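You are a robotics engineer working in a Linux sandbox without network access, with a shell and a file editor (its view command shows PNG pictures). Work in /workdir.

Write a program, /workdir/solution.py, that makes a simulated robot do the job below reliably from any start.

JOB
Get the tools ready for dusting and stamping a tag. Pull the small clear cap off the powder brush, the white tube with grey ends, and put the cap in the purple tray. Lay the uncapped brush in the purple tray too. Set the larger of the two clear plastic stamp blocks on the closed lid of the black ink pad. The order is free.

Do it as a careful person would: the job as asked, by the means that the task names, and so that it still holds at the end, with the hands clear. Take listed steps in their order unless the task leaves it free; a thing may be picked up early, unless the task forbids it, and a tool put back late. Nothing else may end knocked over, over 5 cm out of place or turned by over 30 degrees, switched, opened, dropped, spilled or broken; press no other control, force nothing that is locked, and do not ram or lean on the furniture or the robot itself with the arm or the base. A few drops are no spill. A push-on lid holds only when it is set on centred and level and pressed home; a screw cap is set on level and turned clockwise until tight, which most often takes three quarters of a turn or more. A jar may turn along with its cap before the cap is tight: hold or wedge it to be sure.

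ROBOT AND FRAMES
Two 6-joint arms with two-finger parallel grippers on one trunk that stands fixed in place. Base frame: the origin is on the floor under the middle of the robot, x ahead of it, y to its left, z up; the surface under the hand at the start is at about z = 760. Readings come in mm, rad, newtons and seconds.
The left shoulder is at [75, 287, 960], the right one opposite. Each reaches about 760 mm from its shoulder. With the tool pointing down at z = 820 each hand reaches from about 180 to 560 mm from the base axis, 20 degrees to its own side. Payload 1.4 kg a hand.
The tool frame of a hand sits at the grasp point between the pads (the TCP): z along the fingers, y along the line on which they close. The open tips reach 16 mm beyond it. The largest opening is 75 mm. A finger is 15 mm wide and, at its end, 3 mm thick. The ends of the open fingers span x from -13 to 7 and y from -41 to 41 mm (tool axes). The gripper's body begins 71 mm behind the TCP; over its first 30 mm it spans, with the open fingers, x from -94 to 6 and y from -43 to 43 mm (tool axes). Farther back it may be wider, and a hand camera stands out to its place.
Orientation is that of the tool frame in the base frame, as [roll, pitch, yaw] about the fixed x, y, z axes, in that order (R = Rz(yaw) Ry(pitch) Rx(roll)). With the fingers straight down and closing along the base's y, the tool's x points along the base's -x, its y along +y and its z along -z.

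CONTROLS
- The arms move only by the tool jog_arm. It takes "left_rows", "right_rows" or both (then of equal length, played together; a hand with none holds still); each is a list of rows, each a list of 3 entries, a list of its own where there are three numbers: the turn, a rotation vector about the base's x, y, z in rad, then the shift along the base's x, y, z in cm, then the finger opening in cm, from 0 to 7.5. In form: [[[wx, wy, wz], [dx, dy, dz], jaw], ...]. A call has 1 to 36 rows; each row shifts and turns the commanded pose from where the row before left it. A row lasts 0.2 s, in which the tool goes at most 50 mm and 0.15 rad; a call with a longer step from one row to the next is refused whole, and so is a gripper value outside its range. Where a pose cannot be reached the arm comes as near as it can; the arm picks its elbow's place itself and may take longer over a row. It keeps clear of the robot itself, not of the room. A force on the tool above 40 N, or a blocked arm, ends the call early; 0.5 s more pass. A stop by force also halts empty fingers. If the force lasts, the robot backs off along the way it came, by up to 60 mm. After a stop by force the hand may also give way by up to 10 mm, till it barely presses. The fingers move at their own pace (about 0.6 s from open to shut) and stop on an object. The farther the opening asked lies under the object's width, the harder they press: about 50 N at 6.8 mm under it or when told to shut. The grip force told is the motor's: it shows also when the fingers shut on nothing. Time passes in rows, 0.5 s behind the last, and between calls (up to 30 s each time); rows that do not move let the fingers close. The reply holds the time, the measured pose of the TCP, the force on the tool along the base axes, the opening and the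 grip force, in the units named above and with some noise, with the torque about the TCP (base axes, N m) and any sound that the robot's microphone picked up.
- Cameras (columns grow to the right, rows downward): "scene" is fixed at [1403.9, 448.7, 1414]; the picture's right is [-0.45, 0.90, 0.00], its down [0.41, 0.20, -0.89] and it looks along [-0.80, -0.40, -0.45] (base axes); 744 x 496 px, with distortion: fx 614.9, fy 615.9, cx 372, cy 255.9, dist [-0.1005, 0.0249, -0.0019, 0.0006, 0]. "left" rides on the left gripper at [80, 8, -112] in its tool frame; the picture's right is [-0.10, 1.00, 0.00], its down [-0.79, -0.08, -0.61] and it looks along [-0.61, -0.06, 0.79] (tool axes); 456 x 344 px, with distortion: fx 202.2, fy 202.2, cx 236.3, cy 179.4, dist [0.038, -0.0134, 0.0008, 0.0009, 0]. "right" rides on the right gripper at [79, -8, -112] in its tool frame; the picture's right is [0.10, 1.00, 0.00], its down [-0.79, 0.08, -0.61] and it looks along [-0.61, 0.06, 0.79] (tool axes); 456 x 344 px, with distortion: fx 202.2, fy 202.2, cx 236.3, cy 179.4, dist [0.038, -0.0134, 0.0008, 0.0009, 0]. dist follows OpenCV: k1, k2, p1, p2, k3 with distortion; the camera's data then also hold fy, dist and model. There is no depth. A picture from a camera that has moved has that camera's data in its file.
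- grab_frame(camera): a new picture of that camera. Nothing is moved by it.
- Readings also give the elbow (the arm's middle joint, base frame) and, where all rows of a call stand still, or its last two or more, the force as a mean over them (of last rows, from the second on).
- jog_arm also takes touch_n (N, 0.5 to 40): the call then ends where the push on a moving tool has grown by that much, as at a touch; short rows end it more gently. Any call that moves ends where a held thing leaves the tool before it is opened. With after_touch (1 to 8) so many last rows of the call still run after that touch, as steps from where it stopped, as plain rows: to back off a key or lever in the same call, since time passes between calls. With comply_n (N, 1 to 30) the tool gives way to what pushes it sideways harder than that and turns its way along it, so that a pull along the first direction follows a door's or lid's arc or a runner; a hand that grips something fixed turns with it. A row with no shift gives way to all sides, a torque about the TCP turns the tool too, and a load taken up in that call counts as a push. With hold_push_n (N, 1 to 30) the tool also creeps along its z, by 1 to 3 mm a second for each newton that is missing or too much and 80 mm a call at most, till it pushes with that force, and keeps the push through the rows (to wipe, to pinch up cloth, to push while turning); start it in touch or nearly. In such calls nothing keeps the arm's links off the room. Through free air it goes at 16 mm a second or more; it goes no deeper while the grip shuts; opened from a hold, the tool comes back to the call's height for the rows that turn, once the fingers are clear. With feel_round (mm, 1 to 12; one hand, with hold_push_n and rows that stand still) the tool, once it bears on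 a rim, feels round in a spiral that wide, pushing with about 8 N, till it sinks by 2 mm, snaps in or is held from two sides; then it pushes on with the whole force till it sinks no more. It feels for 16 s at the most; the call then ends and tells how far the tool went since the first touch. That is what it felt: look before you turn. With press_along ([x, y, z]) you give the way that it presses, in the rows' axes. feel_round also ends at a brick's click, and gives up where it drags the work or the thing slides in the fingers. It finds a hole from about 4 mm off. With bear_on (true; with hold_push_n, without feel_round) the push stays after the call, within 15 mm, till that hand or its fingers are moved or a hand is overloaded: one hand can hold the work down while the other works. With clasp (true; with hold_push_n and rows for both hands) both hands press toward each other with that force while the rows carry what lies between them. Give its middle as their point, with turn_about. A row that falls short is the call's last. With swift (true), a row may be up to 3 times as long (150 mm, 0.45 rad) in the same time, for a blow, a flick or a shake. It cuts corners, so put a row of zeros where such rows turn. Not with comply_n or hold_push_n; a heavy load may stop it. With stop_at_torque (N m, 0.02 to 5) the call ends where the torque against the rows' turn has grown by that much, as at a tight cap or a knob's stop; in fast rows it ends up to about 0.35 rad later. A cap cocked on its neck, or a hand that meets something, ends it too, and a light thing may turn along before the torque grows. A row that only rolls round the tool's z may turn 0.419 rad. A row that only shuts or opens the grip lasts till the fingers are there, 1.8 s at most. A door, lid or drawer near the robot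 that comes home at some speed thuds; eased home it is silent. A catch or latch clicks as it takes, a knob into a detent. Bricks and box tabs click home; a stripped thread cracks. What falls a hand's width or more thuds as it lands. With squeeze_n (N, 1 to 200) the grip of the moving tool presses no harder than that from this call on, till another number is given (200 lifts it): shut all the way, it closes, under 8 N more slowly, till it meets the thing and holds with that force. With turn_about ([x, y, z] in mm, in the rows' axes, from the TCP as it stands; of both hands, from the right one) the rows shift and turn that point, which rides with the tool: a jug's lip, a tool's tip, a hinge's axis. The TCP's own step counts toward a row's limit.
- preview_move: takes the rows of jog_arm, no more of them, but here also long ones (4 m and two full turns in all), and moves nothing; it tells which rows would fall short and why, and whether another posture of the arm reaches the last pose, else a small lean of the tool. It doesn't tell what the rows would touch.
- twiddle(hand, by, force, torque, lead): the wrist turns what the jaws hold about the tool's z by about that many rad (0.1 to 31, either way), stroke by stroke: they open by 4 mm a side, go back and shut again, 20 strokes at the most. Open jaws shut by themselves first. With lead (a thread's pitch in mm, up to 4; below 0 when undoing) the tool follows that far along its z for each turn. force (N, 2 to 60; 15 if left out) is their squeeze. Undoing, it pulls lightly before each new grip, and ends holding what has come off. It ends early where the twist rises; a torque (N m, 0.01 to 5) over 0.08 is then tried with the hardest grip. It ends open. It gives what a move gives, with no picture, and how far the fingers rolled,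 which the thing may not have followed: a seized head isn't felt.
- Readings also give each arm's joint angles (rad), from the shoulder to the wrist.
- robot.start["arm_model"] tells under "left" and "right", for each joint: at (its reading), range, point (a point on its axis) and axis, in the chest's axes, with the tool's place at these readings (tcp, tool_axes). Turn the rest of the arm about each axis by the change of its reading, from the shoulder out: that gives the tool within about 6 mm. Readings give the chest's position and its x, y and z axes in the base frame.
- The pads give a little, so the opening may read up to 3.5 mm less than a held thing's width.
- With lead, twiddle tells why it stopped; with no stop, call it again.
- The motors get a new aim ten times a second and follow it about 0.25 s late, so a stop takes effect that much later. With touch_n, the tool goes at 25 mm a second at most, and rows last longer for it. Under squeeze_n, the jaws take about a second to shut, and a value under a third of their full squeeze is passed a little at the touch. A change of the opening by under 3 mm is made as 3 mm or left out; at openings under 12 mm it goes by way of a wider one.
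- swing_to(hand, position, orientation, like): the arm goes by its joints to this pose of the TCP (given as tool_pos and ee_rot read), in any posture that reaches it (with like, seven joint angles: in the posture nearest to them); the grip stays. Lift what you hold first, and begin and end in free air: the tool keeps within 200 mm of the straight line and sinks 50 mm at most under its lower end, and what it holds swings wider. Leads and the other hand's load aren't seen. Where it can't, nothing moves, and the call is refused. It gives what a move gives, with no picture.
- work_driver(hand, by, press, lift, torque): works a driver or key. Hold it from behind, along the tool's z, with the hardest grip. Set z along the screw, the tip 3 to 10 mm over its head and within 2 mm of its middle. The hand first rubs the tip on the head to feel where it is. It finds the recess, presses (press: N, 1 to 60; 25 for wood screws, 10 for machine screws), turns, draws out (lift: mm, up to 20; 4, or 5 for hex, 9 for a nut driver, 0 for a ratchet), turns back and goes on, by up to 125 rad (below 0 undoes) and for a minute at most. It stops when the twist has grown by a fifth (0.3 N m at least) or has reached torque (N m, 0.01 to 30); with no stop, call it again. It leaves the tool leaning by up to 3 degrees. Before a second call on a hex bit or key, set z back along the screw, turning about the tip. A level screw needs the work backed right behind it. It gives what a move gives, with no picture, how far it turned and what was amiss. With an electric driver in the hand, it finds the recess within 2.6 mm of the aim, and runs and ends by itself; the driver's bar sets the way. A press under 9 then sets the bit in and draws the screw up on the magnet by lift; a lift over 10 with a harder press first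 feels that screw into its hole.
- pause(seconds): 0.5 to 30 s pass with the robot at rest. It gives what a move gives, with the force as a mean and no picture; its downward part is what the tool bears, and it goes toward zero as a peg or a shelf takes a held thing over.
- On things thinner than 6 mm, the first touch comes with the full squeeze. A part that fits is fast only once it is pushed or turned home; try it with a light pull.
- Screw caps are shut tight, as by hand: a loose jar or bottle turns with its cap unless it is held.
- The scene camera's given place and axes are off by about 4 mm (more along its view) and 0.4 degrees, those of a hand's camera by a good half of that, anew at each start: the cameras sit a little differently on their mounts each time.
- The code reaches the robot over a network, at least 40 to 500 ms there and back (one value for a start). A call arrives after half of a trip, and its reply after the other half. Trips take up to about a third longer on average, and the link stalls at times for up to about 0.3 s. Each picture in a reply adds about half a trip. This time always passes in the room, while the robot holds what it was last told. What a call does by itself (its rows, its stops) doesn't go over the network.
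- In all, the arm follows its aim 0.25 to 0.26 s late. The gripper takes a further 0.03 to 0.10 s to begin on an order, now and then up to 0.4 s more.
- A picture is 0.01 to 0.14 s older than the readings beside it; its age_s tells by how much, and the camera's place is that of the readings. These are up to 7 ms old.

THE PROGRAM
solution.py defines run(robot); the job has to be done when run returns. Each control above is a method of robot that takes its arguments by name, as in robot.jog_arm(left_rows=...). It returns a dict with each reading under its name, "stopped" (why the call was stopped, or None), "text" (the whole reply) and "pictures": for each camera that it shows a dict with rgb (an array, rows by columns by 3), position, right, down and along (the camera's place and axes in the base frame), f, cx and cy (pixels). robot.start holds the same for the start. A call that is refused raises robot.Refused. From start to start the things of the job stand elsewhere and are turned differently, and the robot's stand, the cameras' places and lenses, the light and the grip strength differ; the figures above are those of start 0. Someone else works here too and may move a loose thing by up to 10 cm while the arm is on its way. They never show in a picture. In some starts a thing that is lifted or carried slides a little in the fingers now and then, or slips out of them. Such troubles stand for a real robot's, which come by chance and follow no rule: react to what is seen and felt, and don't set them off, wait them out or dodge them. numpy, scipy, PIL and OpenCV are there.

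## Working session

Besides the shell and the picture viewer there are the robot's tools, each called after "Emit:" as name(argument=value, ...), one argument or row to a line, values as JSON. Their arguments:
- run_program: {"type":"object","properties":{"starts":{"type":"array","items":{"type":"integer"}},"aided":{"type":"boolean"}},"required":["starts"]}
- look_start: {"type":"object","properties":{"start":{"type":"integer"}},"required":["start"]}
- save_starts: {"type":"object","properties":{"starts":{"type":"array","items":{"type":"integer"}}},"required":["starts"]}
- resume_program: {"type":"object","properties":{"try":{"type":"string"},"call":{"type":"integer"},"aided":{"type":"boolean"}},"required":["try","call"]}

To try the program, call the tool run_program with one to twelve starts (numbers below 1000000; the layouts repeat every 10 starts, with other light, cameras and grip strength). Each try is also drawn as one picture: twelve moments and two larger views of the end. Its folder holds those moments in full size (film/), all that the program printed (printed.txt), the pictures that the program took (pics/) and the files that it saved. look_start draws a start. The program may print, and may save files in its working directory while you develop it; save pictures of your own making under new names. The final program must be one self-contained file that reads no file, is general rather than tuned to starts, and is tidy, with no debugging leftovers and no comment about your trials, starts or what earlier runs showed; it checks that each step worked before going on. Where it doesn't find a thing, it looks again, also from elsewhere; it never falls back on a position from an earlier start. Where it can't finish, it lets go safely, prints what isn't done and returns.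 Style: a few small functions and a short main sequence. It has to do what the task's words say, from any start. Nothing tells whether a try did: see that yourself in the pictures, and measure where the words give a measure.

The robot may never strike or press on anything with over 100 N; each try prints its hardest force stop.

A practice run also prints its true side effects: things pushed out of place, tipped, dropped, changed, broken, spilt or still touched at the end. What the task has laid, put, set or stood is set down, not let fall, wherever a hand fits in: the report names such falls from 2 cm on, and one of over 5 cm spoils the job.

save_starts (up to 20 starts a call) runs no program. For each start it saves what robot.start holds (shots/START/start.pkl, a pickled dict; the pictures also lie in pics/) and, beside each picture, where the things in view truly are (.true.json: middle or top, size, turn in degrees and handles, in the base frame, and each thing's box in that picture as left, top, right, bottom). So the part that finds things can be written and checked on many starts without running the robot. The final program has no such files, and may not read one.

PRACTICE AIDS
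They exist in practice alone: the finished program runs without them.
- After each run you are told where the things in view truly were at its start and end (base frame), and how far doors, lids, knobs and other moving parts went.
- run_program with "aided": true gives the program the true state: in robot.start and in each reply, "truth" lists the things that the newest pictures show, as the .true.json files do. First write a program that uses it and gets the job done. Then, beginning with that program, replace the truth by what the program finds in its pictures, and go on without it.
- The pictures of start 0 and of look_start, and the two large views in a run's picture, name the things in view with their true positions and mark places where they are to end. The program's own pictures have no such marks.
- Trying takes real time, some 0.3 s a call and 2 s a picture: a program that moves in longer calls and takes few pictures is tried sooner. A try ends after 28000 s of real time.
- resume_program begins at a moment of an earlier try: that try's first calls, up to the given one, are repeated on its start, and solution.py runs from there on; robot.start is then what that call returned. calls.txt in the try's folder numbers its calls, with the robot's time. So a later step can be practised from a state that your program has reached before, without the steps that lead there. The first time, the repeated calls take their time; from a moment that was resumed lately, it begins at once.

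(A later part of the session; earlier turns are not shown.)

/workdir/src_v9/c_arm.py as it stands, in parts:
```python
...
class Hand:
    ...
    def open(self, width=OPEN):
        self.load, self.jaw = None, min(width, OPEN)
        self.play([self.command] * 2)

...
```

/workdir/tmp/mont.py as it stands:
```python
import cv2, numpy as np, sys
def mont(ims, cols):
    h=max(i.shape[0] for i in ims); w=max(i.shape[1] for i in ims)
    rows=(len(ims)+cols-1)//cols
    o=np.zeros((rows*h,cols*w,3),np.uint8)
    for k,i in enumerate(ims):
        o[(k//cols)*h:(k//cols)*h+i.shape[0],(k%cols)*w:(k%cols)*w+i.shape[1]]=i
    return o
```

```bash
cd /workdir && cat src/a_geo.py src/b_vis.py
```

```text
"""Uncap the powder brush, lay cap and brush in the tray, and set the large stamp on the ink pad.

Lengths are in mm and poses are 4 x 4 matrices in the base frame. A hand's readings are off by
degrees, so a hand always works from the pose in which its own camera has just seen the thing.
"""
from collections import namedtuple
from itertools import product
from operator import itemgetter

import cv2
import numpy as np
from numpy.linalg import inv, norm
from scipy.optimize import least_squares
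from scipy.spatial import ConvexHull
from scipy.spatial.transform import Rotation

TABLE = 760.0
X, Y, Z = np.eye(3)
DEG = np.pi / 180
FIRST = itemgetter(0)


class Setback(Exception):
    """A step did not work; it may be tried again."""


# ---------------------------------------------------------------- geometry

def frame(place=(0, 0, 0), turn=(0, 0, 0)):
    pose = np.eye(4)
    pose[:3, :3] = Rotation.from_rotvec(turn).as_matrix()
    pose[:3, 3] = place
    return pose


def apply(pose, points):
    return points @ pose[:3, :3].T + pose[:3, 3]


def nudged(pose, shift=(0, 0, 0), turn=(0, 0, 0)):
    """The pose shifted along the base's axes and turned about its own origin."""
    result = frame(turn=turn) @ pose
    result[:3, 3] = pose[:3, 3] + shift
    return result


def spun(poses, axis, degrees):
    """Each of the poses turned about its own axis by each of the angles."""
    return [pose @ frame(turn=angle * DEG * axis) for pose in poses for angle in degrees]


def difference(start, end):
    """The shift and the turn that take one pose to another."""
    return end[:3, 3] - start[:3, 3], Rotation.from_matrix(end[:3, :3] @ start[:3, :3].T).as_rotvec()


def apart(one, other):
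    return norm(one[:3, 3] - other[:3, 3])


def heading(angle):
    return np.stack([np.cos(angle), np.sin(angle), np.zeros_like(angle)], axis=-1)


def bearing(vector):
    return np.arctan2(vector[1], vector[0])


def unit(vectors):
    return vectors / norm(vectors, axis=-1, keepdims=True)


def ramp(value, low, high):
    return np.clip((value - low) / (high - low), 0, 1)


# ---------------------------------------------------------------- seeing

CELL, CLIPPED = 2.5, 250
GRID = np.stack(np.meshgrid(np.arange(130, 860, CELL), np.arange(-480, 480, CELL), [0.0]), axis=-1)[:, :, 0]

# Doubt about a pose: mm along and degrees about the base's x, y and z.
FROM_AFAR, FROM_HAND, SEEN_BEFORE = (30, 30, 0.5, 0.5, 0.5, 15), (30, 30, 8, 3, 3, 15), (10, 10, 3, 1.5, 1.5, 4)
IN_HAND, IN_AIR = (6, 6, 4, 4, 4, 4), (15, 15, 15, 4, 4, 4)
Sighting = namedtuple("Sighting", "pose support")
Edge = namedtuple("Edge", "points outward contrast weight")


def blurred(image, sigma):
    return cv2.GaussianBlur(image, (0, 0), sigma)


class Picture:
    """A camera's picture, as colour cues measured against the white of the table."""

    def __init__(self, data, sight=np.inf, slack=FROM_AFAR):
        self.data, self.sight, self.slack = data, sight, slack
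        self.eye = np.asarray(data["position"], float)
        self.axes = np.array([data["right"], data["down"], data["along"]], float)
        rgb = blurred(data["rgb"].astype(np.float32), 0.7)
        top = self.sample(rgb, self.project(GRID + TABLE * Z)).reshape(-1, 3)
        pale = top.min(axis=1) * (top.max(axis=1) < CLIPPED)
        balanced = rgb / np.median(top[pale >= np.percentile(pale[pale > 0], 85)], axis=0)
        self.rgb = np.where(rgb < CLIPPED, balanced, balanced.max(axis=2, keepdims=True))
        self.shade, self.light = np.sqrt(self.rgb), self.rgb.mean(axis=2)
        self.log_light = np.log(self.light + 0.03)
        red, green, blue = np.log(self.rgb + 0.03).transpose(2, 0, 1)
        self.blue, tint = blue - green, (green + blue) / 2 - red
        neutral = ramp(abs(self.blue), 0.09, 0.05)
        plain = neutral * ramp(self.light, 0.25, 0.35)
        self.dark = ramp(self.light, 0.45, 0.25)
        self.purple = ramp(self.blue, 0.1, 0.35) * ramp(self.blue, 0.9, 0.7) * ramp(red - green, -0.05, 0.03)
        self.white = plain * ramp(abs(tint), 0.07, 0.035)
        self.grey = neutral * ramp(tint, 0.02, 0.06) * ramp(tint, 0.22, 0.14) * ramp(self.light, 0.15, 0.25)
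        self.find_clear_plastic(tint, cv2.erode(plain * ramp(abs(tint), 0.12, 0.08), np.ones((3, 3))))

    def find_clear_plastic(self, tint, table):
        """The stamp's glass tints the table and is pale on black; the cap's film streaks it and washes out purple."""
        usual = cv2.blur(tint * table, (41, 41)) / (cv2.blur(table, (41, 41)) + 1e-3)
        self.glass = np.clip((tint - usual) / 0.03, -1, 1.5) * table
        gloss = cv2.morphologyEx(self.light, cv2.MORPH_OPEN, np.ones((13, 13)))
        black = cv2.erode(np.float32(gloss < 0.3), np.ones((5, 5)))
        self.pale = ramp(self.light - gloss, 0.02, 0.1) * black
        detail = blurred(abs(self.log_light - blurred(self.log_light, 2)), 1.5)
        streaks = ramp(detail - np.median(detail[table > 0.5]), 0.002, 0.012) * table
        around = cv2.morphologyEx(blurred(self.blue, 1.5), cv2.MORPH_CLOSE, np.ones((49, 49)))
        washed = ramp(around - self.blue, 0.06, 0.16) * (1 - cv2.dilate(self.dark, np.ones((3, 3))))
        self.film = np.where(around > 0.25, washed, streaks)
        self.white_or_black, self.white_or_purple = np.maximum(table, black), np.maximum(table, around > 0.25)

    def project(self, points):
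        """Pixels of base-frame points; what lies far outside the view lands outside the picture."""
        d = self.data
        k1, k2, p1, p2, k3 = d["dist"]
        x, y, depth = np.moveaxis((points - self.eye) @ self.axes.T, -1, 0)
        x, y = x / np.maximum(depth, 1), y / np.maximum(depth, 1)
        r = np.minimum(x * x + y * y, 2.5)
        gain = 1 + k1 * r + k2 * r ** 2 + k3 * r ** 3
        dx, dy = 2 * p1 * x * y + p2 * (r + 2 * x * x), p1 * (r + 2 * y * y) + 2 * p2 * x * y
        near = r < 2.5
        return np.stack([d["cx"] + d["f"] * (x * gain + dx * near), d["cy"] + d["fy"] * (y * gain + dy * near)], -1)

    @staticmethod
    def sample(image, pixels):
        return cv2.remap(image, np.clip(pixels, -9, 9999).astype(np.float32), None, cv2.INTER_LINEAR)

    def shows(self, pixels):
        rows, columns = self.light.shape
        return ((pixels > 3) & (pixels < [columns - 4, rows - 4])).all(axis=-1)


def rounded_box(length, width, radius, z):
    corners = heading(np.linspace(0, 90 * DEG, 5)) * radius + [length / 2 - radius, width / 2 - radius, z]
    return np.concatenate([corners * [i, j, 1] for i in (1, -1) for j in (1, -1)])


def ring(along, radius, count=32):
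    return heading(np.arange(count) * 2 * np.pi / count)[:, [2, 0, 1]] * radius + along * X


def silhouette(cloud, eye):
    """Points on a convex body's outline as seen from the eye, and the outward directions there."""
    view = unit(cloud.mean(axis=0) - eye)
    sideways = np.linalg.svd(view[None])[2][1:]
    corners = cloud[ConvexHull((cloud - eye) @ sideways.T / ((cloud - eye) @ view)[:, None]).vertices]
    sides = np.roll(corners, -1, axis=0) - corners
    ends = np.r_[0, np.cumsum(norm(np.cross(sides, view), axis=1))]
    index, share = np.divmod(np.interp(np.arange(1, ends[-1], 3.0), ends, np.arange(len(ends))), 1)
    index = index.astype(int)
    points = corners[index] + share[:, None] * sides[index]
    outward = unit(np.cross(sides[index], points - eye))
    return points, outward * np.sign(np.sum(outward * (points - cloud.mean(axis=0)), axis=1))[:, None]


def box(u, v, length, width):
    return lambda x, y: (abs(x - u) <= length / 2) & (abs(y - v) <= width / 2)


def arc(radius, width, middle=0.0, span=360.0):
    return lambda x, y: (abs(np.hypot(x, y) - radius) <= width / 2) & \
        (np.cos(np.arctan2(y, x) - middle * DEG) >= np.cos(span / 2 * DEG))


class Thing:
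    """Its likeness finds it in a view from above, and its edges are then fitted to the picture.

    height: of its middle over the table; period, rolls: turns about z and x after which it looks the same;
    room: what it needs on the table; proof: asked of a sighting; give: scales the doubt in a fit.
    ways: the ways round that its likeness does not tell apart; spare: how far the open fingers may stand aside.
    It is well placed when its ends, along its x, are within the bounds of what it rests on.
    """
    period, rolls, proof, give, tilt, ends, ways = 180, [0], 0.5, 1, 0, [0], [frame()]

    def credit(self, picture, pose):
        """From 0 to 1, how far a fit is believed: less if it is sunk into the table."""
        return ramp(pose[2, 3] - TABLE - self.height, -60, -10)


class Pad(Thing):
    name, height, room = "ink pad", 8.5, (125, 95)
    floor, bounds = 8.5, (28, 16, 25)
    cloud = np.r_[rounded_box(94, 65, 3, 8), rounded_box(92, 63, 3, -8.5)]

    def likeness(self, mean):
        flanks = [box(0, 58, 70, 12), box(0, -58, 70, 12), box(70, 0, 12, 45), box(-70, 0, 12, 45)]
        bright = np.sort([1 - mean("dark", flank) for flank in flanks], axis=0)
        return ramp(mean("dark", box(0, 0, 90, 60)), 0.4, 1) * bright[1] * (0.5 + 0.5 * bright[0]) \
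            * ramp(mean("white", arc(80, 16)), 0.1, 0.5)

    def edges(self, eye):
        return [Edge(*silhouette(self.cloud, eye), self.rim, 30)]

    def rim(self, picture, across):
        return (np.minimum(across(picture.light, 1.5), 0.8) - across(picture.light, -1.5)) / 0.3


class Tray(Thing):
    name, height, room, proof = "tray", 14.0, (190, 140), 0.38
    floor, bounds = -11.0, (78, 50, 20)
    cloud = np.r_[rounded_box(160, 110, 14, 6), rounded_box(144, 94, 8, -14)]

    def likeness(self, mean):
        halves = [mean("purple", box(u, 0, 78, 106)) for u in (-39, 39)]
        return np.minimum(*halves) * (1 - mean("purple", box(0, 0, 260, 200)))

    def edges(self, eye):
        return [Edge(*silhouette(self.cloud, eye), self.rim, 30)]

    def rim(self, picture, across):
        blue = picture.rgb[..., 2] - picture.rgb[..., 1]
        inside = across(picture.purple, -2.5) - across(picture.purple, 3.5)
        return (across(blue, -1.5) - across(blue, 1.5)) / 0.1 * ramp(inside, 0, 0.5)


class Stamp(Thing):
    """Its wall has eight scallops; its y runs through two of the hollows."""
    name, height, period, room, radius = "large stamp", 6.5, 45, (90, 90), 31.2
    opening, spare, squeeze, widths = 75, 0, 25, (54, 68)

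    def likeness(self, mean):
        outside = mean("glass", arc(48, 10))
        walls = np.sort([mean("glass", arc(31, 6, middle, 60)) - outside for middle in range(0, 360, 60)], axis=0)
        hollow = ramp(walls.mean(axis=0) + outside - mean("glass", arc(0, 36)), -0.05, 0.1)
        return np.sqrt(ramp(walls[1:4].mean(axis=0), 0, 1)) * hollow * ramp(mean("white", arc(0, 60)), 0.7, 0.95)

    def edges(self, eye):
        angles = np.arange(64) * 2 * np.pi / 64
        radii = self.radius - 1.5 * np.cos(8 * angles)
        return [Edge(heading(angles) * radii[:, None], heading(angles), self.wall, 30)]

    def wall(self, picture, across):
        mean = lambda offsets: np.mean([across(picture.glass + picture.pale, offset) for offset in offsets], axis=0)
        return 2.5 * (mean((-1.5, 0, 1.5)) - mean((-5, 5)))


class Brush(Thing):
    """Its x runs from the grey base to the bristles."""
    name, height, period, room, tilt, ends = "brush", 16.0, 360, (170, 65), 4 * DEG, [-60, 50]
    rolls, opening, spare, squeeze, widths = range(-36, 37, 6), 58, 14, 40, (23, 33)
    along, radius = (-65.5, -63, -58, -45, -30, -15, 0, 20, 36.5), (13, 16.5, 18.2, 18.2, 17.6, 16.6, 15.4, 13.6, 12.2)
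    cloud, ways = np.concatenate(list(map(ring, along, radius))), [frame(), frame(-15 * X, np.pi * Z)]

    def likeness(self, mean):
        base, neck = box(-56, 0, 14, 22), box(47, 0, 16, 12)
        rear, front = box(-34, 0, 14, 22), box(24, 0, 16, 12)
        flanks = sum(mean("log_light", box(-5, v, 60, 8), 0) for v in (-19, 19)) / 2
        step = lambda light, dark: ramp(mean("log_light", light, 8) - mean("log_light", dark, 8), 0.05, 0.5)
        return mean("grey", base, 8) * mean("white", box(-5, 0, 70, 16), 8) * step(rear, base) \
            * np.sqrt(step(front, neck) * ramp(mean("log_light", box(-5, 0, 60, 12), 8) - flanks, -0.1, 0.3))

    def edges(self, eye):
        points, outward = silhouette(self.cloud, eye)
        base, tube, side = points[:, 0] < -45, abs(points[:, 0] + 5) < 39, points @ np.cross(X, eye) > 0
        parts = (base, self.outline), (tube & side, self.flank), (tube & ~side, self.flank)
        edges = [Edge(points[part], outward[part], contrast, 8) for part, contrast in parts]
        for band in ring(-45, 17.9, 48), ring(36.5, 12.2, 48):
            facing = np.sum(unit(band * [0, 1, 1]) * unit(eye - band), axis=1)
            band = band[facing > facing.max() / 3]
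            edges.append(Edge(band, unit(band * X), self.band, 8))
        return [edge for edge in edges if len(edge.points) > 2]

    def credit(self, picture, pose):
        facing = unit(apply(inv(pose), picture.eye) * [0, 1, 1])

        def share(cue, start, end):
            along = np.linspace(start, end, 12)
            line = np.outer(along, X) + np.outer(np.interp(along, self.along, self.radius), facing)
            return picture.sample(cue, picture.project(apply(pose, line[None]))).mean()
        white, grey = share(picture.white, -40, 32), share(picture.grey, -62, -48)
        return super().credit(picture, pose) * (0.5 + 0.5 * ramp(white, 0.1, 0.4) * ramp(grey, 0.1, 0.3))

    def outline(self, picture, across):
        return norm(across(picture.shade, 1.5) - across(picture.shade, -1.5), axis=-1) / 0.12

    flank = outline

    def band(self, picture, across):
        return (across(picture.log_light, -1.5) - across(picture.log_light, 1.5)) / 0.25


class OfferedBrush(Brush):
    """The brush as the other hand sees it, in front of the dark fingers that hold it."""

    def flank(self, picture, across):
        return (across(picture.shade, -1.5) - across(picture.shade, 1.5)).mean(axis=-1) / 0.07


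class Cap(Thing):
    """Its x runs along it as it lies; one that stands looks, and is taken, much the same."""
    name, height, room, proof, give = "cap", 11.0, (50, 50), 0.42, np.array([1, 1, 0.15, 0.3, 0.3, 2])
    rolls, opening, spare, squeeze, widths = range(-30, 31, 15), 50, 10, 30, (16, 29)
    cloud = np.r_[ring(-13.5, 10.2), ring(13.5, 10.2)]

    def likeness(self, mean):
        flanks = np.minimum(*[mean("film", box(0, v, 24, 8)) for v in (-8, 8)])
        alone = ramp(mean("film", arc(30, 10)), 0.35, 0.05) * ramp(mean("white_or_purple", arc(0, 52)), 0.7, 0.95)
        return ramp(flanks * alone, 0.35, 0.95)

    def edges(self, eye):
        return [Edge(*silhouette(self.cloud, eye), self.outline, 8)]

    def credit(self, picture, pose):
        return 1

    def outline(self, picture, across):
        step = across(picture.log_light, 1.2) - across(picture.log_light, -1.2)
        washed = across(picture.blue, 1.5) - across(picture.blue, -1.5)
        return np.max([step / 0.05, -step / 0.07, washed / 0.1], axis=0) * across(picture.film, -1.5)


PAD, TRAY, STAMP, BRUSH, CAP = Pad(), Tray(), Stamp(), Brush(), Cap()


def guesses(picture, thing, count=4):
    """Resting poses at which the table, seen from above, looks most like the thing."""
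    x, y = np.meshgrid(*[np.arange(-52, 53) * CELL] * 2)
    views = {}

    def score(yaw):
        def mean(cue, region, rise=0):
            if (cue, rise) not in views:
                pixels = picture.project(GRID + (TABLE + thing.height + rise) * Z)
                views[cue, rise] = picture.sample(getattr(picture, cue), pixels)
            kernel = region(x * np.cos(yaw) + y * np.sin(yaw), y * np.cos(yaw) - x * np.sin(yaw))
            return cv2.filter2D(views[cue, rise], -1, kernel / kernel.sum(), borderType=cv2.BORDER_CONSTANT)
        return thing.likeness(mean)

    yaws = np.arange(0, thing.period, 8 if thing is BRUSH else 15) * DEG
    scores = np.nan_to_num(list(map(score, yaws))) * (norm(GRID + TABLE * Z - picture.eye, axis=2) < picture.sight)
    for _ in range(count):
        turn, *cell = np.unravel_index(scores.argmax(), scores.shape)
        yield scores.max(), frame(GRID[tuple(cell)] + (TABLE + thing.height) * Z, yaws[turn] * Z)
        scores[:, norm(GRID - GRID[tuple(cell)], axis=2) < 20] = 0


def trace(picture, pose, edge, reach):
    """Where the picture shows a model edge: pixels, the directions across it, and how clear it is there."""
    pixels = picture.project(apply(pose, edge.points))
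    normals = unit(picture.project(apply(pose, edge.points + edge.outward)) - pixels)
    steps = np.arange(-reach, reach, 0.25)
    line = lambda offset: pixels[:, None] + (steps[:, None] + offset) * normals[:, None]
    contrast = edge.contrast(picture, lambda image, offset: picture.sample(image, line(offset)))
    best = np.argmax(contrast * np.exp(-0.5 * (steps / reach) ** 2), axis=1)
    found = pixels + steps[best, None] * normals
    return found, normals, ramp(contrast[np.arange(len(best)), best], 0.2, 1) * picture.shows(found)


def fit(picture, thing, guess, slack):
    """Fit the thing's edges to the picture from a guess with this doubt; support is the share that was found."""
    slack = np.array(slack) * [1, 1, 1, DEG, DEG, DEG] * thing.give
    pixels_per_mm = picture.data["f"] / norm(guess[:3, 3] - picture.eye)
    change = np.zeros(6)
    posed = lambda c: nudged(guess, c[:3] * slack[:3], c[3:] * slack[3:])
    for reach in np.maximum(np.array([12, 7, 4, 2.5, 2, 2]) * pixels_per_mm, 2.5):
        edges = thing.edges(apply(inv(posed(change)), picture.eye))
        found, normals, clear = map(np.concatenate, zip(*[trace(picture, posed(change), e, reach) for e in edges]))
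        points = np.concatenate([edge.points for edge in edges])
        trust = clear * np.concatenate([np.full(len(e.points), np.sqrt(e.weight / len(e.points))) for e in edges])
        miss = lambda c: np.sum((picture.project(apply(posed(c), points)) - found) * normals, axis=1)
        cost = lambda c: np.r_[trust * np.arcsinh(miss(c) / (0.3 + reach / 8)), c]
        change = least_squares(cost, change, max_nfev=12).x
    tally = np.c_[clear * (abs(miss(change)) < 1.2), np.where(picture.shows(found), 1, 0.3)]
    parts = np.split(tally, np.cumsum([len(edge.points) for edge in edges])[:-1])
    return Sighting(posed(change), np.mean([np.sqrt(np.divide(*part.sum(axis=0))) for part in parts]) ** 2)


def refit(picture, thing, guess, slack, spread):
    """Slide the thing's edges over the picture by up to spread mm, and fit it from the guess and the best places."""
    sight = unit(guess[:3, 3] - picture.eye)
    steps = np.arange(-spread, spread + 1, 2.0)
    shifts = (steps[:, None, None] * picture.axes[0] + steps[:, None] * picture.axes[1]).reshape(-1, 3)
    starts = []
    for farther, twist in product(steps[len(steps) // 2 % 5::5], (-6 * DEG, 0, 6 * DEG)):
        pose = nudged(guess, farther * sight, twist * sight)
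        scores = 0
        for edge in thing.edges(apply(inv(pose), picture.eye)):
            rim = lambda offset: apply(pose, edge.points + offset * edge.outward)[::2]
            line = lambda offset: picture.project(shifts[:, None] + rim(offset))
            contrast = edge.contrast(picture, lambda image, offset: picture.sample(image, line(offset)))
            scores += np.sqrt(np.clip(contrast, 0, 1).mean(axis=1))
        starts.append((scores.max(), nudged(pose, shifts[scores.argmax()])))
    poses = [guess] + [pose for _, pose in sorted(starts, key=FIRST, reverse=True)[:5]]
    return max((fit(picture, thing, pose, slack) for pose in poses), key=lambda seen: seen.support)


def candidates(picture, thing):
    """Fits of the thing at the likeliest places in the picture, each with its merit."""
    found = []
    for likeness, guess in guesses(picture, thing):
        away = unit((guess[:3, 3] - picture.eye) * [1, 1, 0])
        for far, way in product((0, -10, 10), thing.ways):
            seen = fit(picture, thing, nudged(guess @ way, far * away), picture.slack)
            found.append((seen.support * np.sqrt(max(likeness, 0)), seen.pose))
    return found


def search(picture, thing, expected=None, slack=FROM_HAND):
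    """The thing's pose in the picture, or None; less proof is asked where it is expected."""
    found = []
    if expected is not None:
        seen = fit(picture, thing, expected, slack)
        if seen.support > 0.75:
            return seen.pose
        for seen in seen, refit(picture, thing, expected, slack, 30):
            found.append((seen.support + (0.2 if apart(expected, seen.pose) < 6 else 0.1), seen.pose))
    found += candidates(picture, thing)
    merit, pose = max(((merit * thing.credit(picture, pose), pose) for merit, pose in found), key=FIRST)
    return pose if merit > thing.proof else None


def stamp_at_pad(picture, pad):
    """The stamp's pose where it lies on the lid, leans on the pad or lies beside it, or None."""
    spots = np.array(list(product(range(-100, 101, 2), range(-86, 87, 2), [0])), float)
    beyond = spots - np.clip(spots, (-47, -32.5, 0), (47, 32.5, 0))
    gap = norm(beyond, axis=1, keepdims=True)
    slope = 2 * PAD.height / (gap + 29) * (gap > 0) * (gap < STAMP.radius)
    turns = np.cross(Z, beyond) * slope / np.maximum(gap, 1e-6)
    spots[:, 2:] = STAMP.height * np.cos(slope) + np.where(gap > 0, 28 * np.sin(slope) - PAD.height, PAD.height)
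    axes = Rotation.from_rotvec(turns).as_matrix().transpose(0, 2, 1)

    def share(radius):
        pixels = picture.project(apply(pad, spots[:, None] + radius * heading(np.arange(0, 360, 6) * DEG) @ axes))
        wall = picture.sample(np.clip(picture.glass + picture.pale, 0, 1), pixels).sum(axis=1)
        return wall / np.maximum(picture.sample(picture.white_or_black, pixels).sum(axis=1), 40)

    scores = share(STAMP.radius) - (share(STAMP.radius - 8) + share(STAMP.radius + 7)) / 2
    best = scores.argmax()
    starts = spun([pad @ frame(spots[best], turns[best])], Z, (0, 15, 30))
    seen = max((fit(picture, STAMP, pose, IN_HAND) for pose in starts), key=lambda seen: seen.support)
    return seen.pose if seen.support + scores[best] > 0.92 else None
```

```bash
cd /workdir && ls; ls tries 2>/dev/null | tail -30; cat tmp/pics.py; cat tmp/off.py
```

```text
__pycache__
build.sh
pics
runs
shots
solution.py
src
src_v1
src_v2
src_v3
src_v4
src_v5
src_v6
src_v7
src_v8
src_v9
start0
tmp
"""python tmp/pics.py RUN cols n1 n2 ... : sheet of a run's own pictures"""
import glob,sys,cv2; sys.path.insert(0,'/workdir/tmp')
from mont import mont
ims=[]
for n in sys.argv[3:]:
    f=glob.glob(f'/workdir/runs/{sys.argv[1]}/pics/{int(n):03d}_*.png')[0]
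    im=cv2.resize(cv2.imread(f),(456,344)); cv2.putText(im,f.split('/')[-1],(3,14),0,.5,(0,0,255),1); ims.append(im)
cv2.imwrite('/workdir/tmp/m0.png',mont(ims,int(sys.argv[2])))
import sys, pickle, os; sys.path.insert(0,'/workdir/tmp')
exec(open('/workdir/src/a_geo.py').read()+open('/workdir/src/b_vis.py').read()+open('/workdir/src/c_arm.py').read()+open('/workdir/src/d_job.py').read())
np.set_printoptions(precision=2, suppress=True, linewidth=160)
class R: start=pickle.load(open('/workdir/shots/0/start.pkl','rb'))
left,right=Hand(R,'left'),Hand(R,'right')
from mont import mont
def draw(p,items,k=1,crop=None,txt=''):
    im=cv2.cvtColor(p.data['rgb'],cv2.COLOR_RGB2BGR)
    if crop is None: x0=y0=0
    else:
        x0,y0=[int(max(0,min(c-crop/2,m-crop))) for c,m in zip(p.project(items[0][1][:3,3]),im.shape[1::-1])]; im=im[y0:y0+crop,x0:x0+crop]
    im=cv2.resize(im,None,fx=k,fy=k,interpolation=cv2.INTER_CUBIC)
    for (th,pose),col in zip(items,[(0,0,255),(0,200,0),(255,0,0),(0,200,255)]):
        pts=np.concatenate([e_.points for e_ in th.edges(apply(inv(pose),p.eye))])
        for u in p.project(apply(pose,pts)): cv2.circle(im,(int(round((u[0]-x0+.5)*k-.5)),int(round((u[1]-y0+.5)*k-.5))),int(k>2),col,-1)
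    cv2.putText(im,txt,(3,12),0,0.45,(0,0,255),1)
    return im
def log(run): return pickle.load(open(f'/workdir/runs/{run}/log.pkl','rb'))
```

```bash
cd /workdir && ls runs/035_start137 runs/035_start137/pics | head -60; cat runs/035_start137/printed.txt; head -c 9000 runs/035_start137/calls.txt
```

```text
runs/035_start137:
calls.txt
film
film.png
pics
printed.txt
solution.py

runs/035_start137/pics:
000_left.json
000_left.png
000_right.json
000_right.png
000_scene.json
000_scene.png
004_scene.json
004_scene.png
009_right.json
009_right.png
012_right.json
012_right.png
014_right.json
014_right.png
019_scene.json
019_scene.png
056_right.json
056_right.png
060_right.json
060_right.png
064_right.json
064_right.png
075_right.json
075_right.png
081_right.json
081_right.png
084_left.json
084_left.png
089_left.json
089_left.png
094_left.json
094_left.png
100_left.json
100_left.png
113_left.json
113_left.png
117_left.json
117_left.png
129_left.json
129_left.png
134_right.json
134_right.png
155_left.json
155_left.png
160_left.json
160_left.png
166_left.json
166_left.png
181_left.json
181_left.png
183_left.json
Setback while trying to set the large stamp on the ink pad: the large stamp is not where it was
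Setback while trying to set the large stamp on the ink pad: the right hand cannot reach there
Setback while trying to set the large stamp on the ink pad: the right hand cannot reach there
Setback while trying to set the large stamp on the ink pad: the right hand cannot reach there
Setback while trying to set the large stamp on the ink pad: the right hand cannot reach there
Setback while trying to set the large stamp on the ink pad: the left hand cannot reach there
Setback while trying to set the large stamp on the ink pad: the left hand cannot reach there
Setback while trying to set the large stamp on the ink pad: the left hand cannot reach there
NOT DONE: set the large stamp on the ink pad
1 5.2 s jog_arm
2 8.4 s jog_arm
3 8.5 s grab_frame
4 15.4 s jog_arm
5 21.0 s jog_arm
6 21.1 s grab_frame
7 27.0 s jog_arm
8 27.1 s grab_frame
9 30.1 s jog_arm
10 30.2 s grab_frame
11 34.8 s jog_arm
12 35.8 s jog_arm
13 39.6 s jog_arm
14 39.7 s grab_frame
15 41.6 s jog_arm
16 44.8 s jog_arm
17 48.0 s jog_arm
18 49.0 s jog_arm
19 52.9 s jog_arm
20 56.4 s jog_arm
21 57.5 s jog_arm
22 61.9 s jog_arm
23 66.3 s jog_arm
24 67.3 s jog_arm
25 73.6 s jog_arm
26 79.8 s jog_arm
27 80.9 s jog_arm
28 87.3 s jog_arm
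29 93.5 s jog_arm
30 94.6 s jog_arm
31 100.4 s jog_arm
32 106.4 s jog_arm
33 107.5 s jog_arm
34 114.3 s jog_arm
35 120.9 s jog_arm
36 122.1 s jog_arm
37 127.9 s jog_arm
38 128.0 s grab_frame
39 129.1 s jog_arm
40 129.9 s jog_arm
41 130.7 s jog_arm
42 130.7 s grab_frame
43 131.7 s jog_arm
44 132.5 s jog_arm
45 133.3 s jog_arm
46 133.4 s grab_frame
47 134.8 s jog_arm
48 135.6 s jog_arm
49 136.8 s jog_arm
50 137.6 s jog_arm
51 139.6 s jog_arm
52 140.7 s pause
53 142.1 s jog_arm
54 143.2 s pause
55 143.2 s grab_frame
56 144.7 s jog_arm
57 152.5 s jog_arm
58 154.3 s jog_arm
59 155.4 s pause
60 155.5 s grab_frame
61 162.7 s jog_arm
62 162.7 s grab_frame
63 164.8 s jog_arm
64 165.5 s jog_arm
65 166.3 s jog_arm
66 167.1 s jog_arm
67 167.2 s grab_frame
68 168.6 s jog_arm
69 169.3 s jog_arm
70 170.1 s jog_arm
71 170.9 s jog_arm
72 171.0 s grab_frame
73 172.2 s jog_arm
74 173.0 s jog_arm
75 173.8 s jog_arm
76 174.6 s jog_arm
77 174.6 s grab_frame
78 175.7 s jog_arm
79 179.1 s jog_arm
80 180.2 s pause
81 183.4 s jog_arm
82 184.5 s pause
83 185.6 s pause
84 186.6 s pause
85 187.7 s pause
86 188.8 s pause
87 194.8 s jog_arm
88 194.8 s grab_frame
89 198.5 s jog_arm
90 199.3 s jog_arm
91 200.1 s jog_arm
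92 200.1 s grab_frame
93 202.4 s jog_arm
94 203.2 s jog_arm
95 204.2 s jog_arm
96 204.9 s jog_arm
97 205.7 s jog_arm
98 206.5 s jog_arm
99 207.3 s jog_arm
100 208.5 s jog_arm
101 209.9 s jog_arm
102 211.0 s jog_arm
103 211.1 s grab_frame
104 218.6 s jog_arm
105 219.7 s pause
106 220.8 s pause
107 220.9 s grab_frame
108 225.9 s jog_arm
109 226.9 s jog_arm
110 227.7 s jog_arm
111 228.5 s jog_arm
112 229.3 s jog_arm
113 230.1 s jog_arm
114 230.9 s jog_arm
115 231.7 s jog_arm
116 232.5 s jog_arm
117 233.2 s jog_arm
118 234.2 s jog_arm
119 235.0 s jog_arm
120 236.2 s jog_arm
121 237.6 s jog_arm
122 238.6 s jog_arm
123 244.0 s jog_arm
124 245.0 s jog_arm
125 250.2 s jog_arm
126 250.3 s grab_frame
127 251.5 s jog_arm
128 252.4 s jog_arm
129 253.2 s jog_arm
130 254.0 s jog_arm
131 254.1 s grab_frame
132 255.2 s jog_arm
133 256.0 s jog_arm
134 256.8 s jog_arm
135 257.6 s jog_arm
136 257.6 s grab_frame
137 259.1 s jog_arm
138 259.9 s jog_arm
139 260.7 s jog_arm
140 261.4 s jog_arm
141 262.6 s jog_arm
142 263.6 s jog_arm
143 264.6 s jog_arm
144 265.6 s jog_arm
145 266.4 s jog_arm
146 268.8 s jog_arm
147 269.9 s pause
148 271.3 s jog_arm
149 272.4 s pause
150 272.4 s grab_frame
151 277.3 s jog_arm
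152 277.4 s grab_frame
153 279.9 s jog_arm
154 280.7 s jog_arm
155 281.5 s jog_arm
156 281.6 s grab_frame
157 284.1 s jog_arm
158 284.9 s jog_arm
159 285.7 s jog_arm
160 286.6 s jog_arm
161 287.6 s jog_arm
162 288.4 s jog_arm
163 289.2 s jog_arm
164 290.0 s jog_arm
165 290.8 s jog_arm
166 291.7 s jog_arm
167 292.9 s jog_arm
168 294.3 s jog_arm
169 295.1 s jog_arm
170 296.1 s jog_arm
171 296.1 s grab_frame
172 303.3 s jog_arm
```

```bash
cd /workdir && OMP_NUM_THREADS=1 python tmp/pics.py 035_start137 3 $(ls runs/035_start137/pics/*.png | head -6 | sed 's/.*\///; s/_.*//' | tr '\n' ' ')
```

```text
(no output)
```

View /workdir/tmp/m0.png

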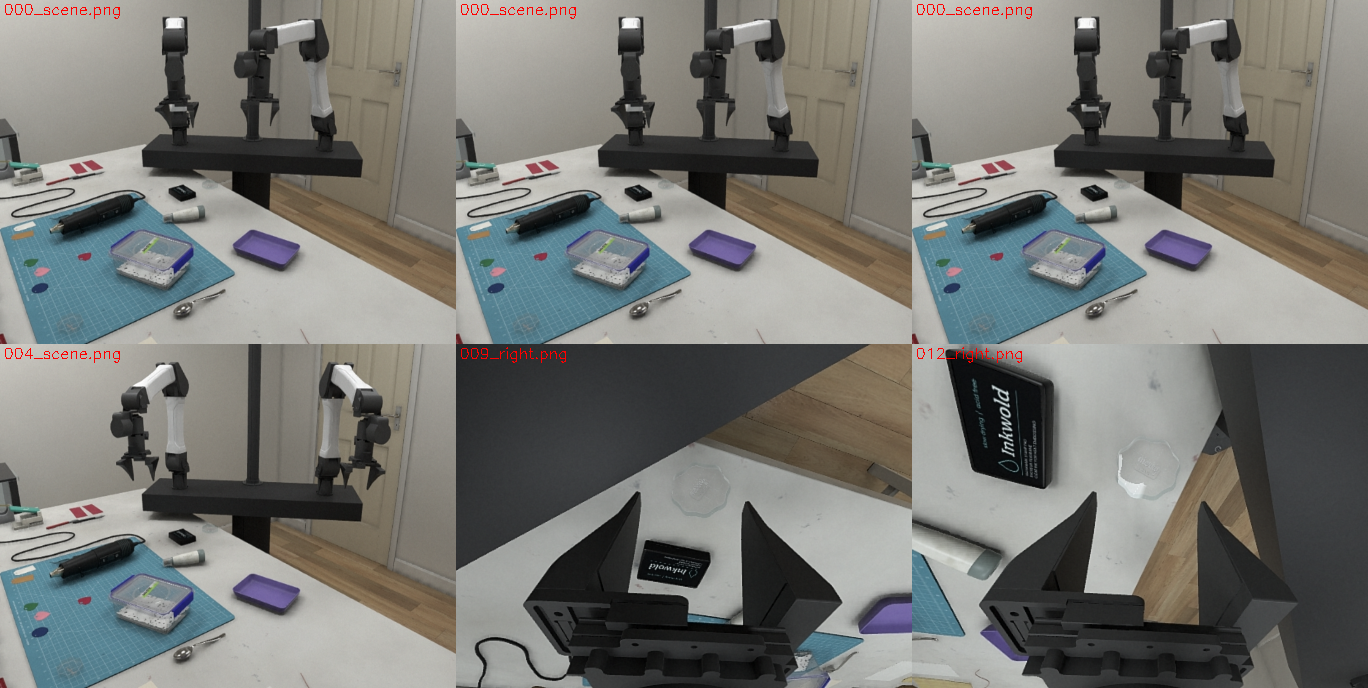

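```bash
cd /workdir && OMP_NUM_THREADS=1 python tmp/pics.py 035_start137 3 9 12 14 19 56 60; python - <<'E'
import json
for n in ('009_right','012_right','014_right'):
    d=json.load(open(f'/workdir/runs/035_start137/pics/{n}.json')); print(n,{k:d[k] for k in ('position','along','right')})
E
```

```text
009_right {'position': [139.0, -99.6, 963.4], 'along': [0.5326, -0.2966, -0.7927], 'right': [0.4906, 0.8713, 0.0037]}
012_right {'position': [196.6, -214.9, 964.0], 'along': [0.2943, 0.5321, -0.7938], 'right': [-0.8752, 0.4838, -0.0003]}
014_right {'position': [190.7, -212.0, 933.1], 'along': [0.3368, 0.5232, -0.7828], 'right': [-0.8462, 0.5328, -0.0081]}
```

View /workdir/tmp/m0.png

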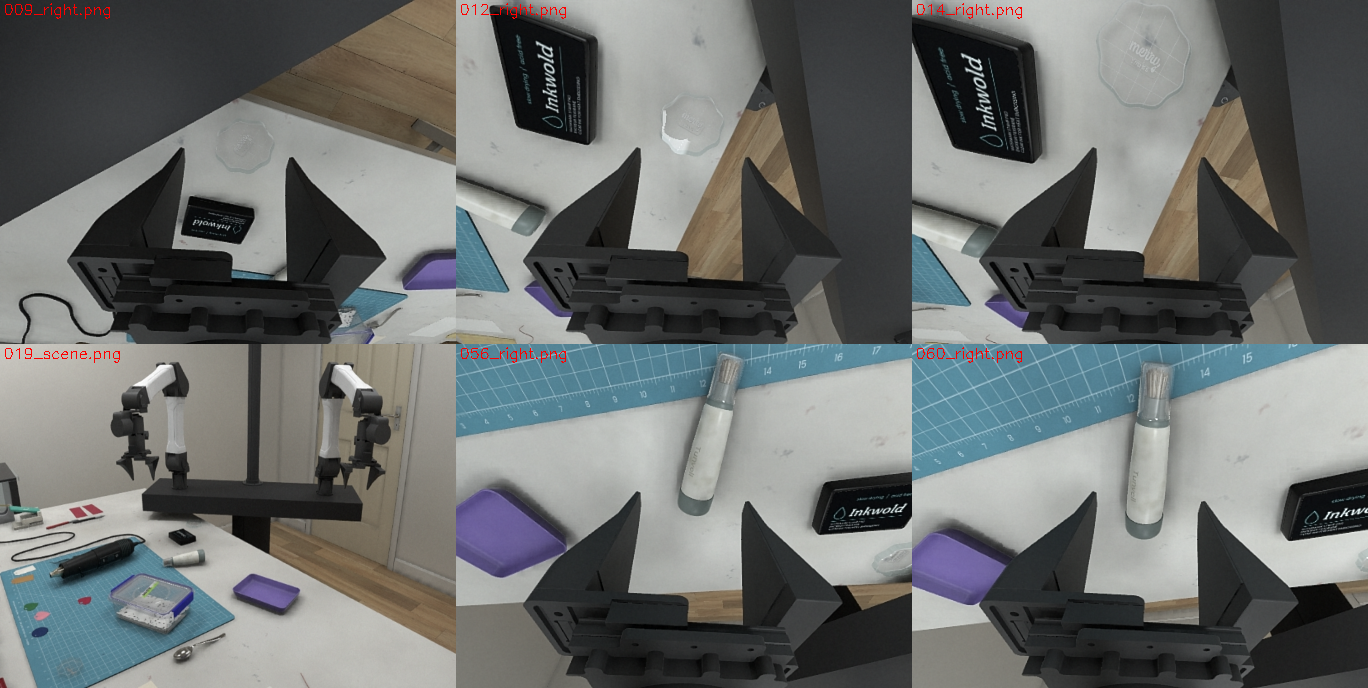

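View /workdir/runs/035_start137/film.png

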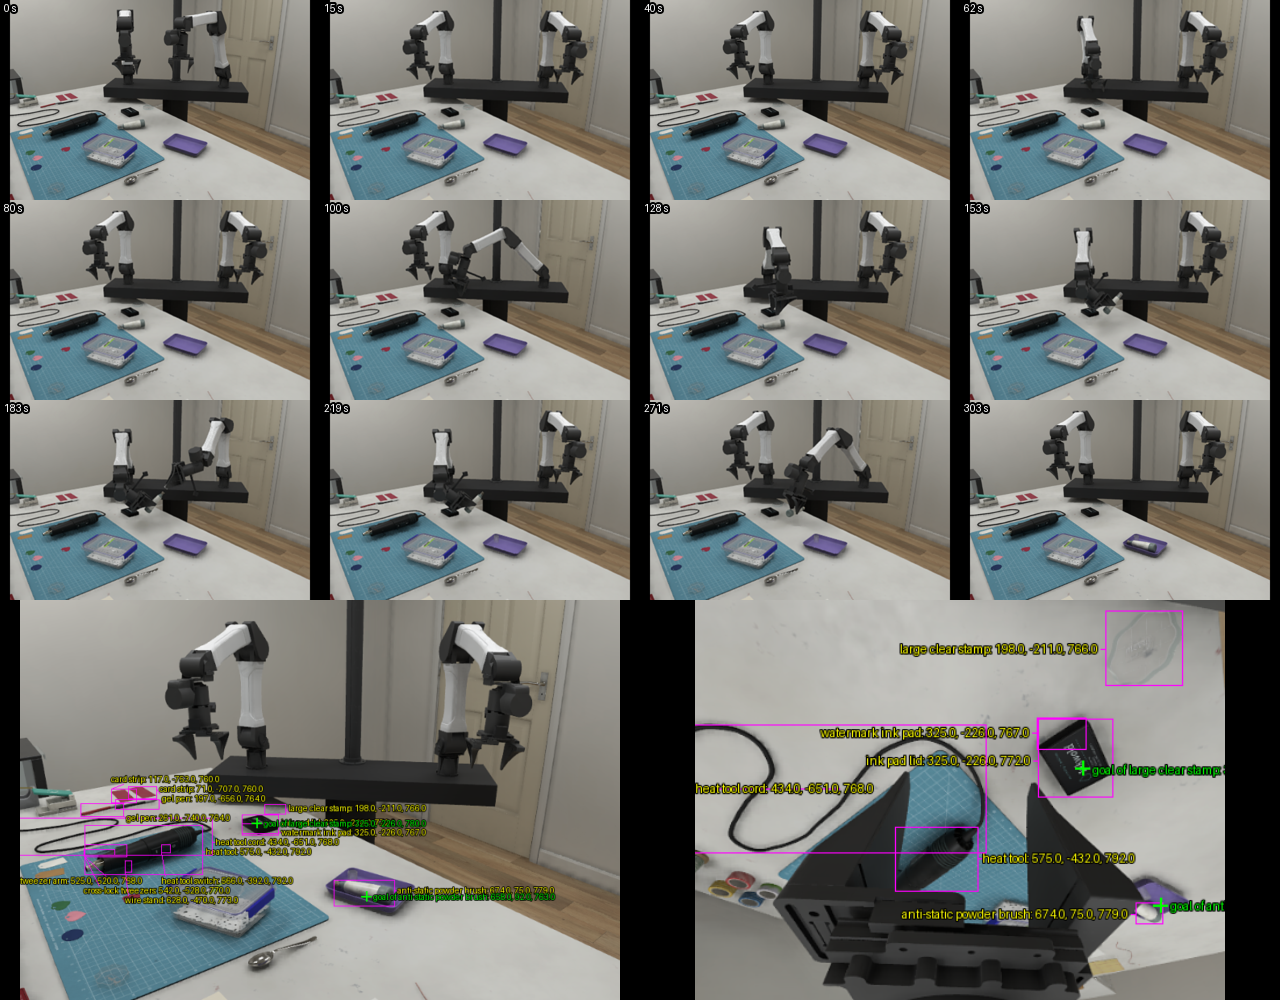

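```bash
cd /workdir && cat build.sh src/z_dev.py tmp/z_brush.py; cat tmp/ed.py
```

```text
#!/bin/sh
cd /workdir; cat src/a_geo.py src/b_vis.py src/c_arm.py src/d_job.py > solution.py
[ "$1" = final ] || cat src/z_dev.py >> solution.py
python -m py_compile solution.py


# ---- dev logging
import pickle, time, traceback
_lw, _sap = lies_well, stamp_at_pad
def lies_well(bench, hand, thing, ground):
    r = _lw(bench, hand, thing, ground); note("LIES", thing.name, r, apply(inv(bench.places[ground]) @ bench.places[thing], np.outer(thing.ends, X)).round().tolist()); return r
def stamp_at_pad(picture, pad):
    r = _sap(picture, pad); sup = [f[3] for f in picture.entry["fits"] if f[2] is r] or [0]
    picture.entry["result"].append(("Stamp", pad, r, sup[0])); note("atpad", None if r is None else apply(inv(pad), r[:3, 3]).round(), "%.2f" % sup[0]); return r
LOG, NOTES = [], []
_init, _fit, _run, _search, _refit = Picture.__init__, fit, run, search, refit
def where(): return "/".join(f.name for f in traceback.extract_stack()[:-2] if f.name not in ("picture", "<module>", "run", "_run_code", "<lambda>", "attempt", "_run_module_as_main", "run_path", "_run_module_code", "play", "follow", "call"))
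def note(*a): NOTES.append(f"[{LAST.get('n', 0)} t{LAST.get('clock', 0):.0f} p{len(LOG) - 1}] " + " ".join(map(str, a)))
def _pinit(self, data, *a):
    _init(self, data, *a); self.entry = dict(data=data, fits=[], result=[], tag=where(), truth=LAST.get("truth"), cam=LAST.get("cam"), hands=dict(POSES), call=LAST.get("n")); LOG.append(self.entry)
Picture.__init__ = _pinit
LAST, POSES = {}, {}
def fit(picture, thing, guess, *a, **k):
    s = _fit(picture, thing, guess, *a, **k); picture.entry["fits"].append((type(thing).__name__, guess, s.pose, s.support)); return s
def search(picture, thing, expected=None, slack=FROM_HAND):
    r = _search(picture, thing, expected, slack)
    sup = [f[3] for f in picture.entry["fits"] if f[2] is r]
    picture.entry["result"].append((type(thing).__name__, expected, r, sup[0] if sup else 0))
    note("search", picture.entry["cam"], thing.name, None if r is None else r[:3, 3].round(0), "%.2f" % (sup[0] if sup else 0), "" if r is None or expected is None else difference(expected, r)[0].round(1))
    return r
def refit(picture, thing, guess, slack, spread):
    s = _refit(picture, thing, guess, slack, spread)
    if slack in (IN_HAND, IN_AIR):
        picture.entry["result"].append((type(thing).__name__, guess, s.pose, s.support))
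        note("refit", picture.entry["cam"], thing.name, "%.2f" % s.support, difference(guess, s.pose)[0].round(1), "%.0f deg" % np.degrees(np.arccos(min(1, guess[:3, 0] @ s.pose[:3, 0]))))
    return s
_td, _grip, _sb = Hand.touch_down, Hand.grip, Setback.__init__
def _td2(self, goal, doubt):
    LAST["zs"] = []; _td(self, goal, doubt); note("touch", self.side, [(round(z[self.side][0] - goal[2, 3], 1), z[self.side][1]) for z in LAST.pop("zs")], "lag %.1f strain %.2f" % (self.pose[2, 3] - self.command[2, 3], self.strain(self.pose)), difference(goal, self.pose)[0].round(1))
def _grip2(self, thing, pose):
    note("pregrip", self.side, "lag", difference(self.command, self.pose)[0].round(1), "strain %.2f" % self.strain(self.pose), "pitch/roll", np.degrees(np.arcsin(self.pose[2, :2])).round(), "in tool", (inv(self.pose) @ pose)[:3, 3].round(1))
    try: _grip(self, thing, pose)
    finally: note("grip", self.side, thing.name, self.width)
def _sb2(self, *a): _sb(self, *a); note("SETBACK", *a, where())
TRACE, _pl = [], Hand.play
def _pl2(self, poses, **k):
    try: _pl(self, poses, **k)
    finally: TRACE.append(f"{LAST.get('n')} {self.side} rows {len(poses)} cmd {self.command[:3, 3].round(1)} at {self.pose[:3, 3].round(1)} lead {np.degrees(self.joints(self.command)[0] - self.joints(self.pose)[0]).round(1)} F {LAST['reply'][self.side + '_contact_force']} w {self.width} {where()[-40:]}")
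Hand.play = _pl2
Hand.touch_down, Hand.grip, Setback.__init__ = _td2, _grip2, _sb2
class Spy:
    def __init__(self, robot): self.r = robot; self.Refused = robot.Refused; self.start = robot.start
    def __getattr__(self, name):
        def call(**k):
            r = getattr(self.r, name)(**k)
            LAST["n"] = LAST.get("n", 0) + 1
            LAST["reply"] = r
            if "clock" in r: LAST["clock"] = r["clock"]
            if name == "grab_frame": LAST.update(truth=r.get("truth"), cam=k["camera"])
            for h in ("left", "right"):
                if h + "_tool_pos" in r: POSES[h] = (r[h + "_tool_pos"], r[h + "_ee_rot"], r[h + "_width"])
            if "zs" in LAST: LAST["zs"].append({h: (r[h + "_tool_pos"][2], r[h + "_contact_force"][2]) for h in POSES})
            if r["stopped"]: note("STOP", name, r["stopped"][:200], where(), POSES)
            if "out of reach" in r["text"]: note("STOP short", [l for l in r["text"].split("\n") if "out of reach" in l], where())
            extra = [l for l in r["text"].split("\n") if "heard" in l or "sound" in l]
            if extra: note("SOUND", extra)
            return r
        return call
def run(robot):
    np.set_printoptions(precision=2, suppress=True, linewidth=160, legacy="1.25")
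    try: _run(Spy(robot))
    finally:
        pickle.dump(LOG, open("log.pkl", "wb")); open("trace.txt", "w").write("\n".join(TRACE) + "\n"); open("notes.txt", "w").write("\n".join(NOTES) + "\n")

def _run(robot):
    bench = Bench(robot)
    attempt(Bench.survey, bench, "look over the table")
    bench.places[CAP] = frame((492, 165, 771))
    bench.lost.add(BRUSH)
    attempt(stow_brush, bench, "lay the brush in the tray")
    attempt(free_hands, bench, "let go and stand clear")
class Ed:
    def __init__(s,f): s.f='/workdir/src/'+f; s.t=open(s.f).read()
    def sub(s,old,new):
        assert s.t.count(old)==1,(s.t.count(old),old)
        s.t=s.t.replace(old,new); s.save()
    def cut(s,a,b,new):
        i=s.t.index(a); j=s.t.index(b,i); s.t=s.t[:i]+new+s.t[j:]; s.save()
    def save(s): open(s.f,'w').write(s.t)
G,V,A,J=map(Ed,('a_geo.py','b_vis.py','c_arm.py','d_job.py'))
```

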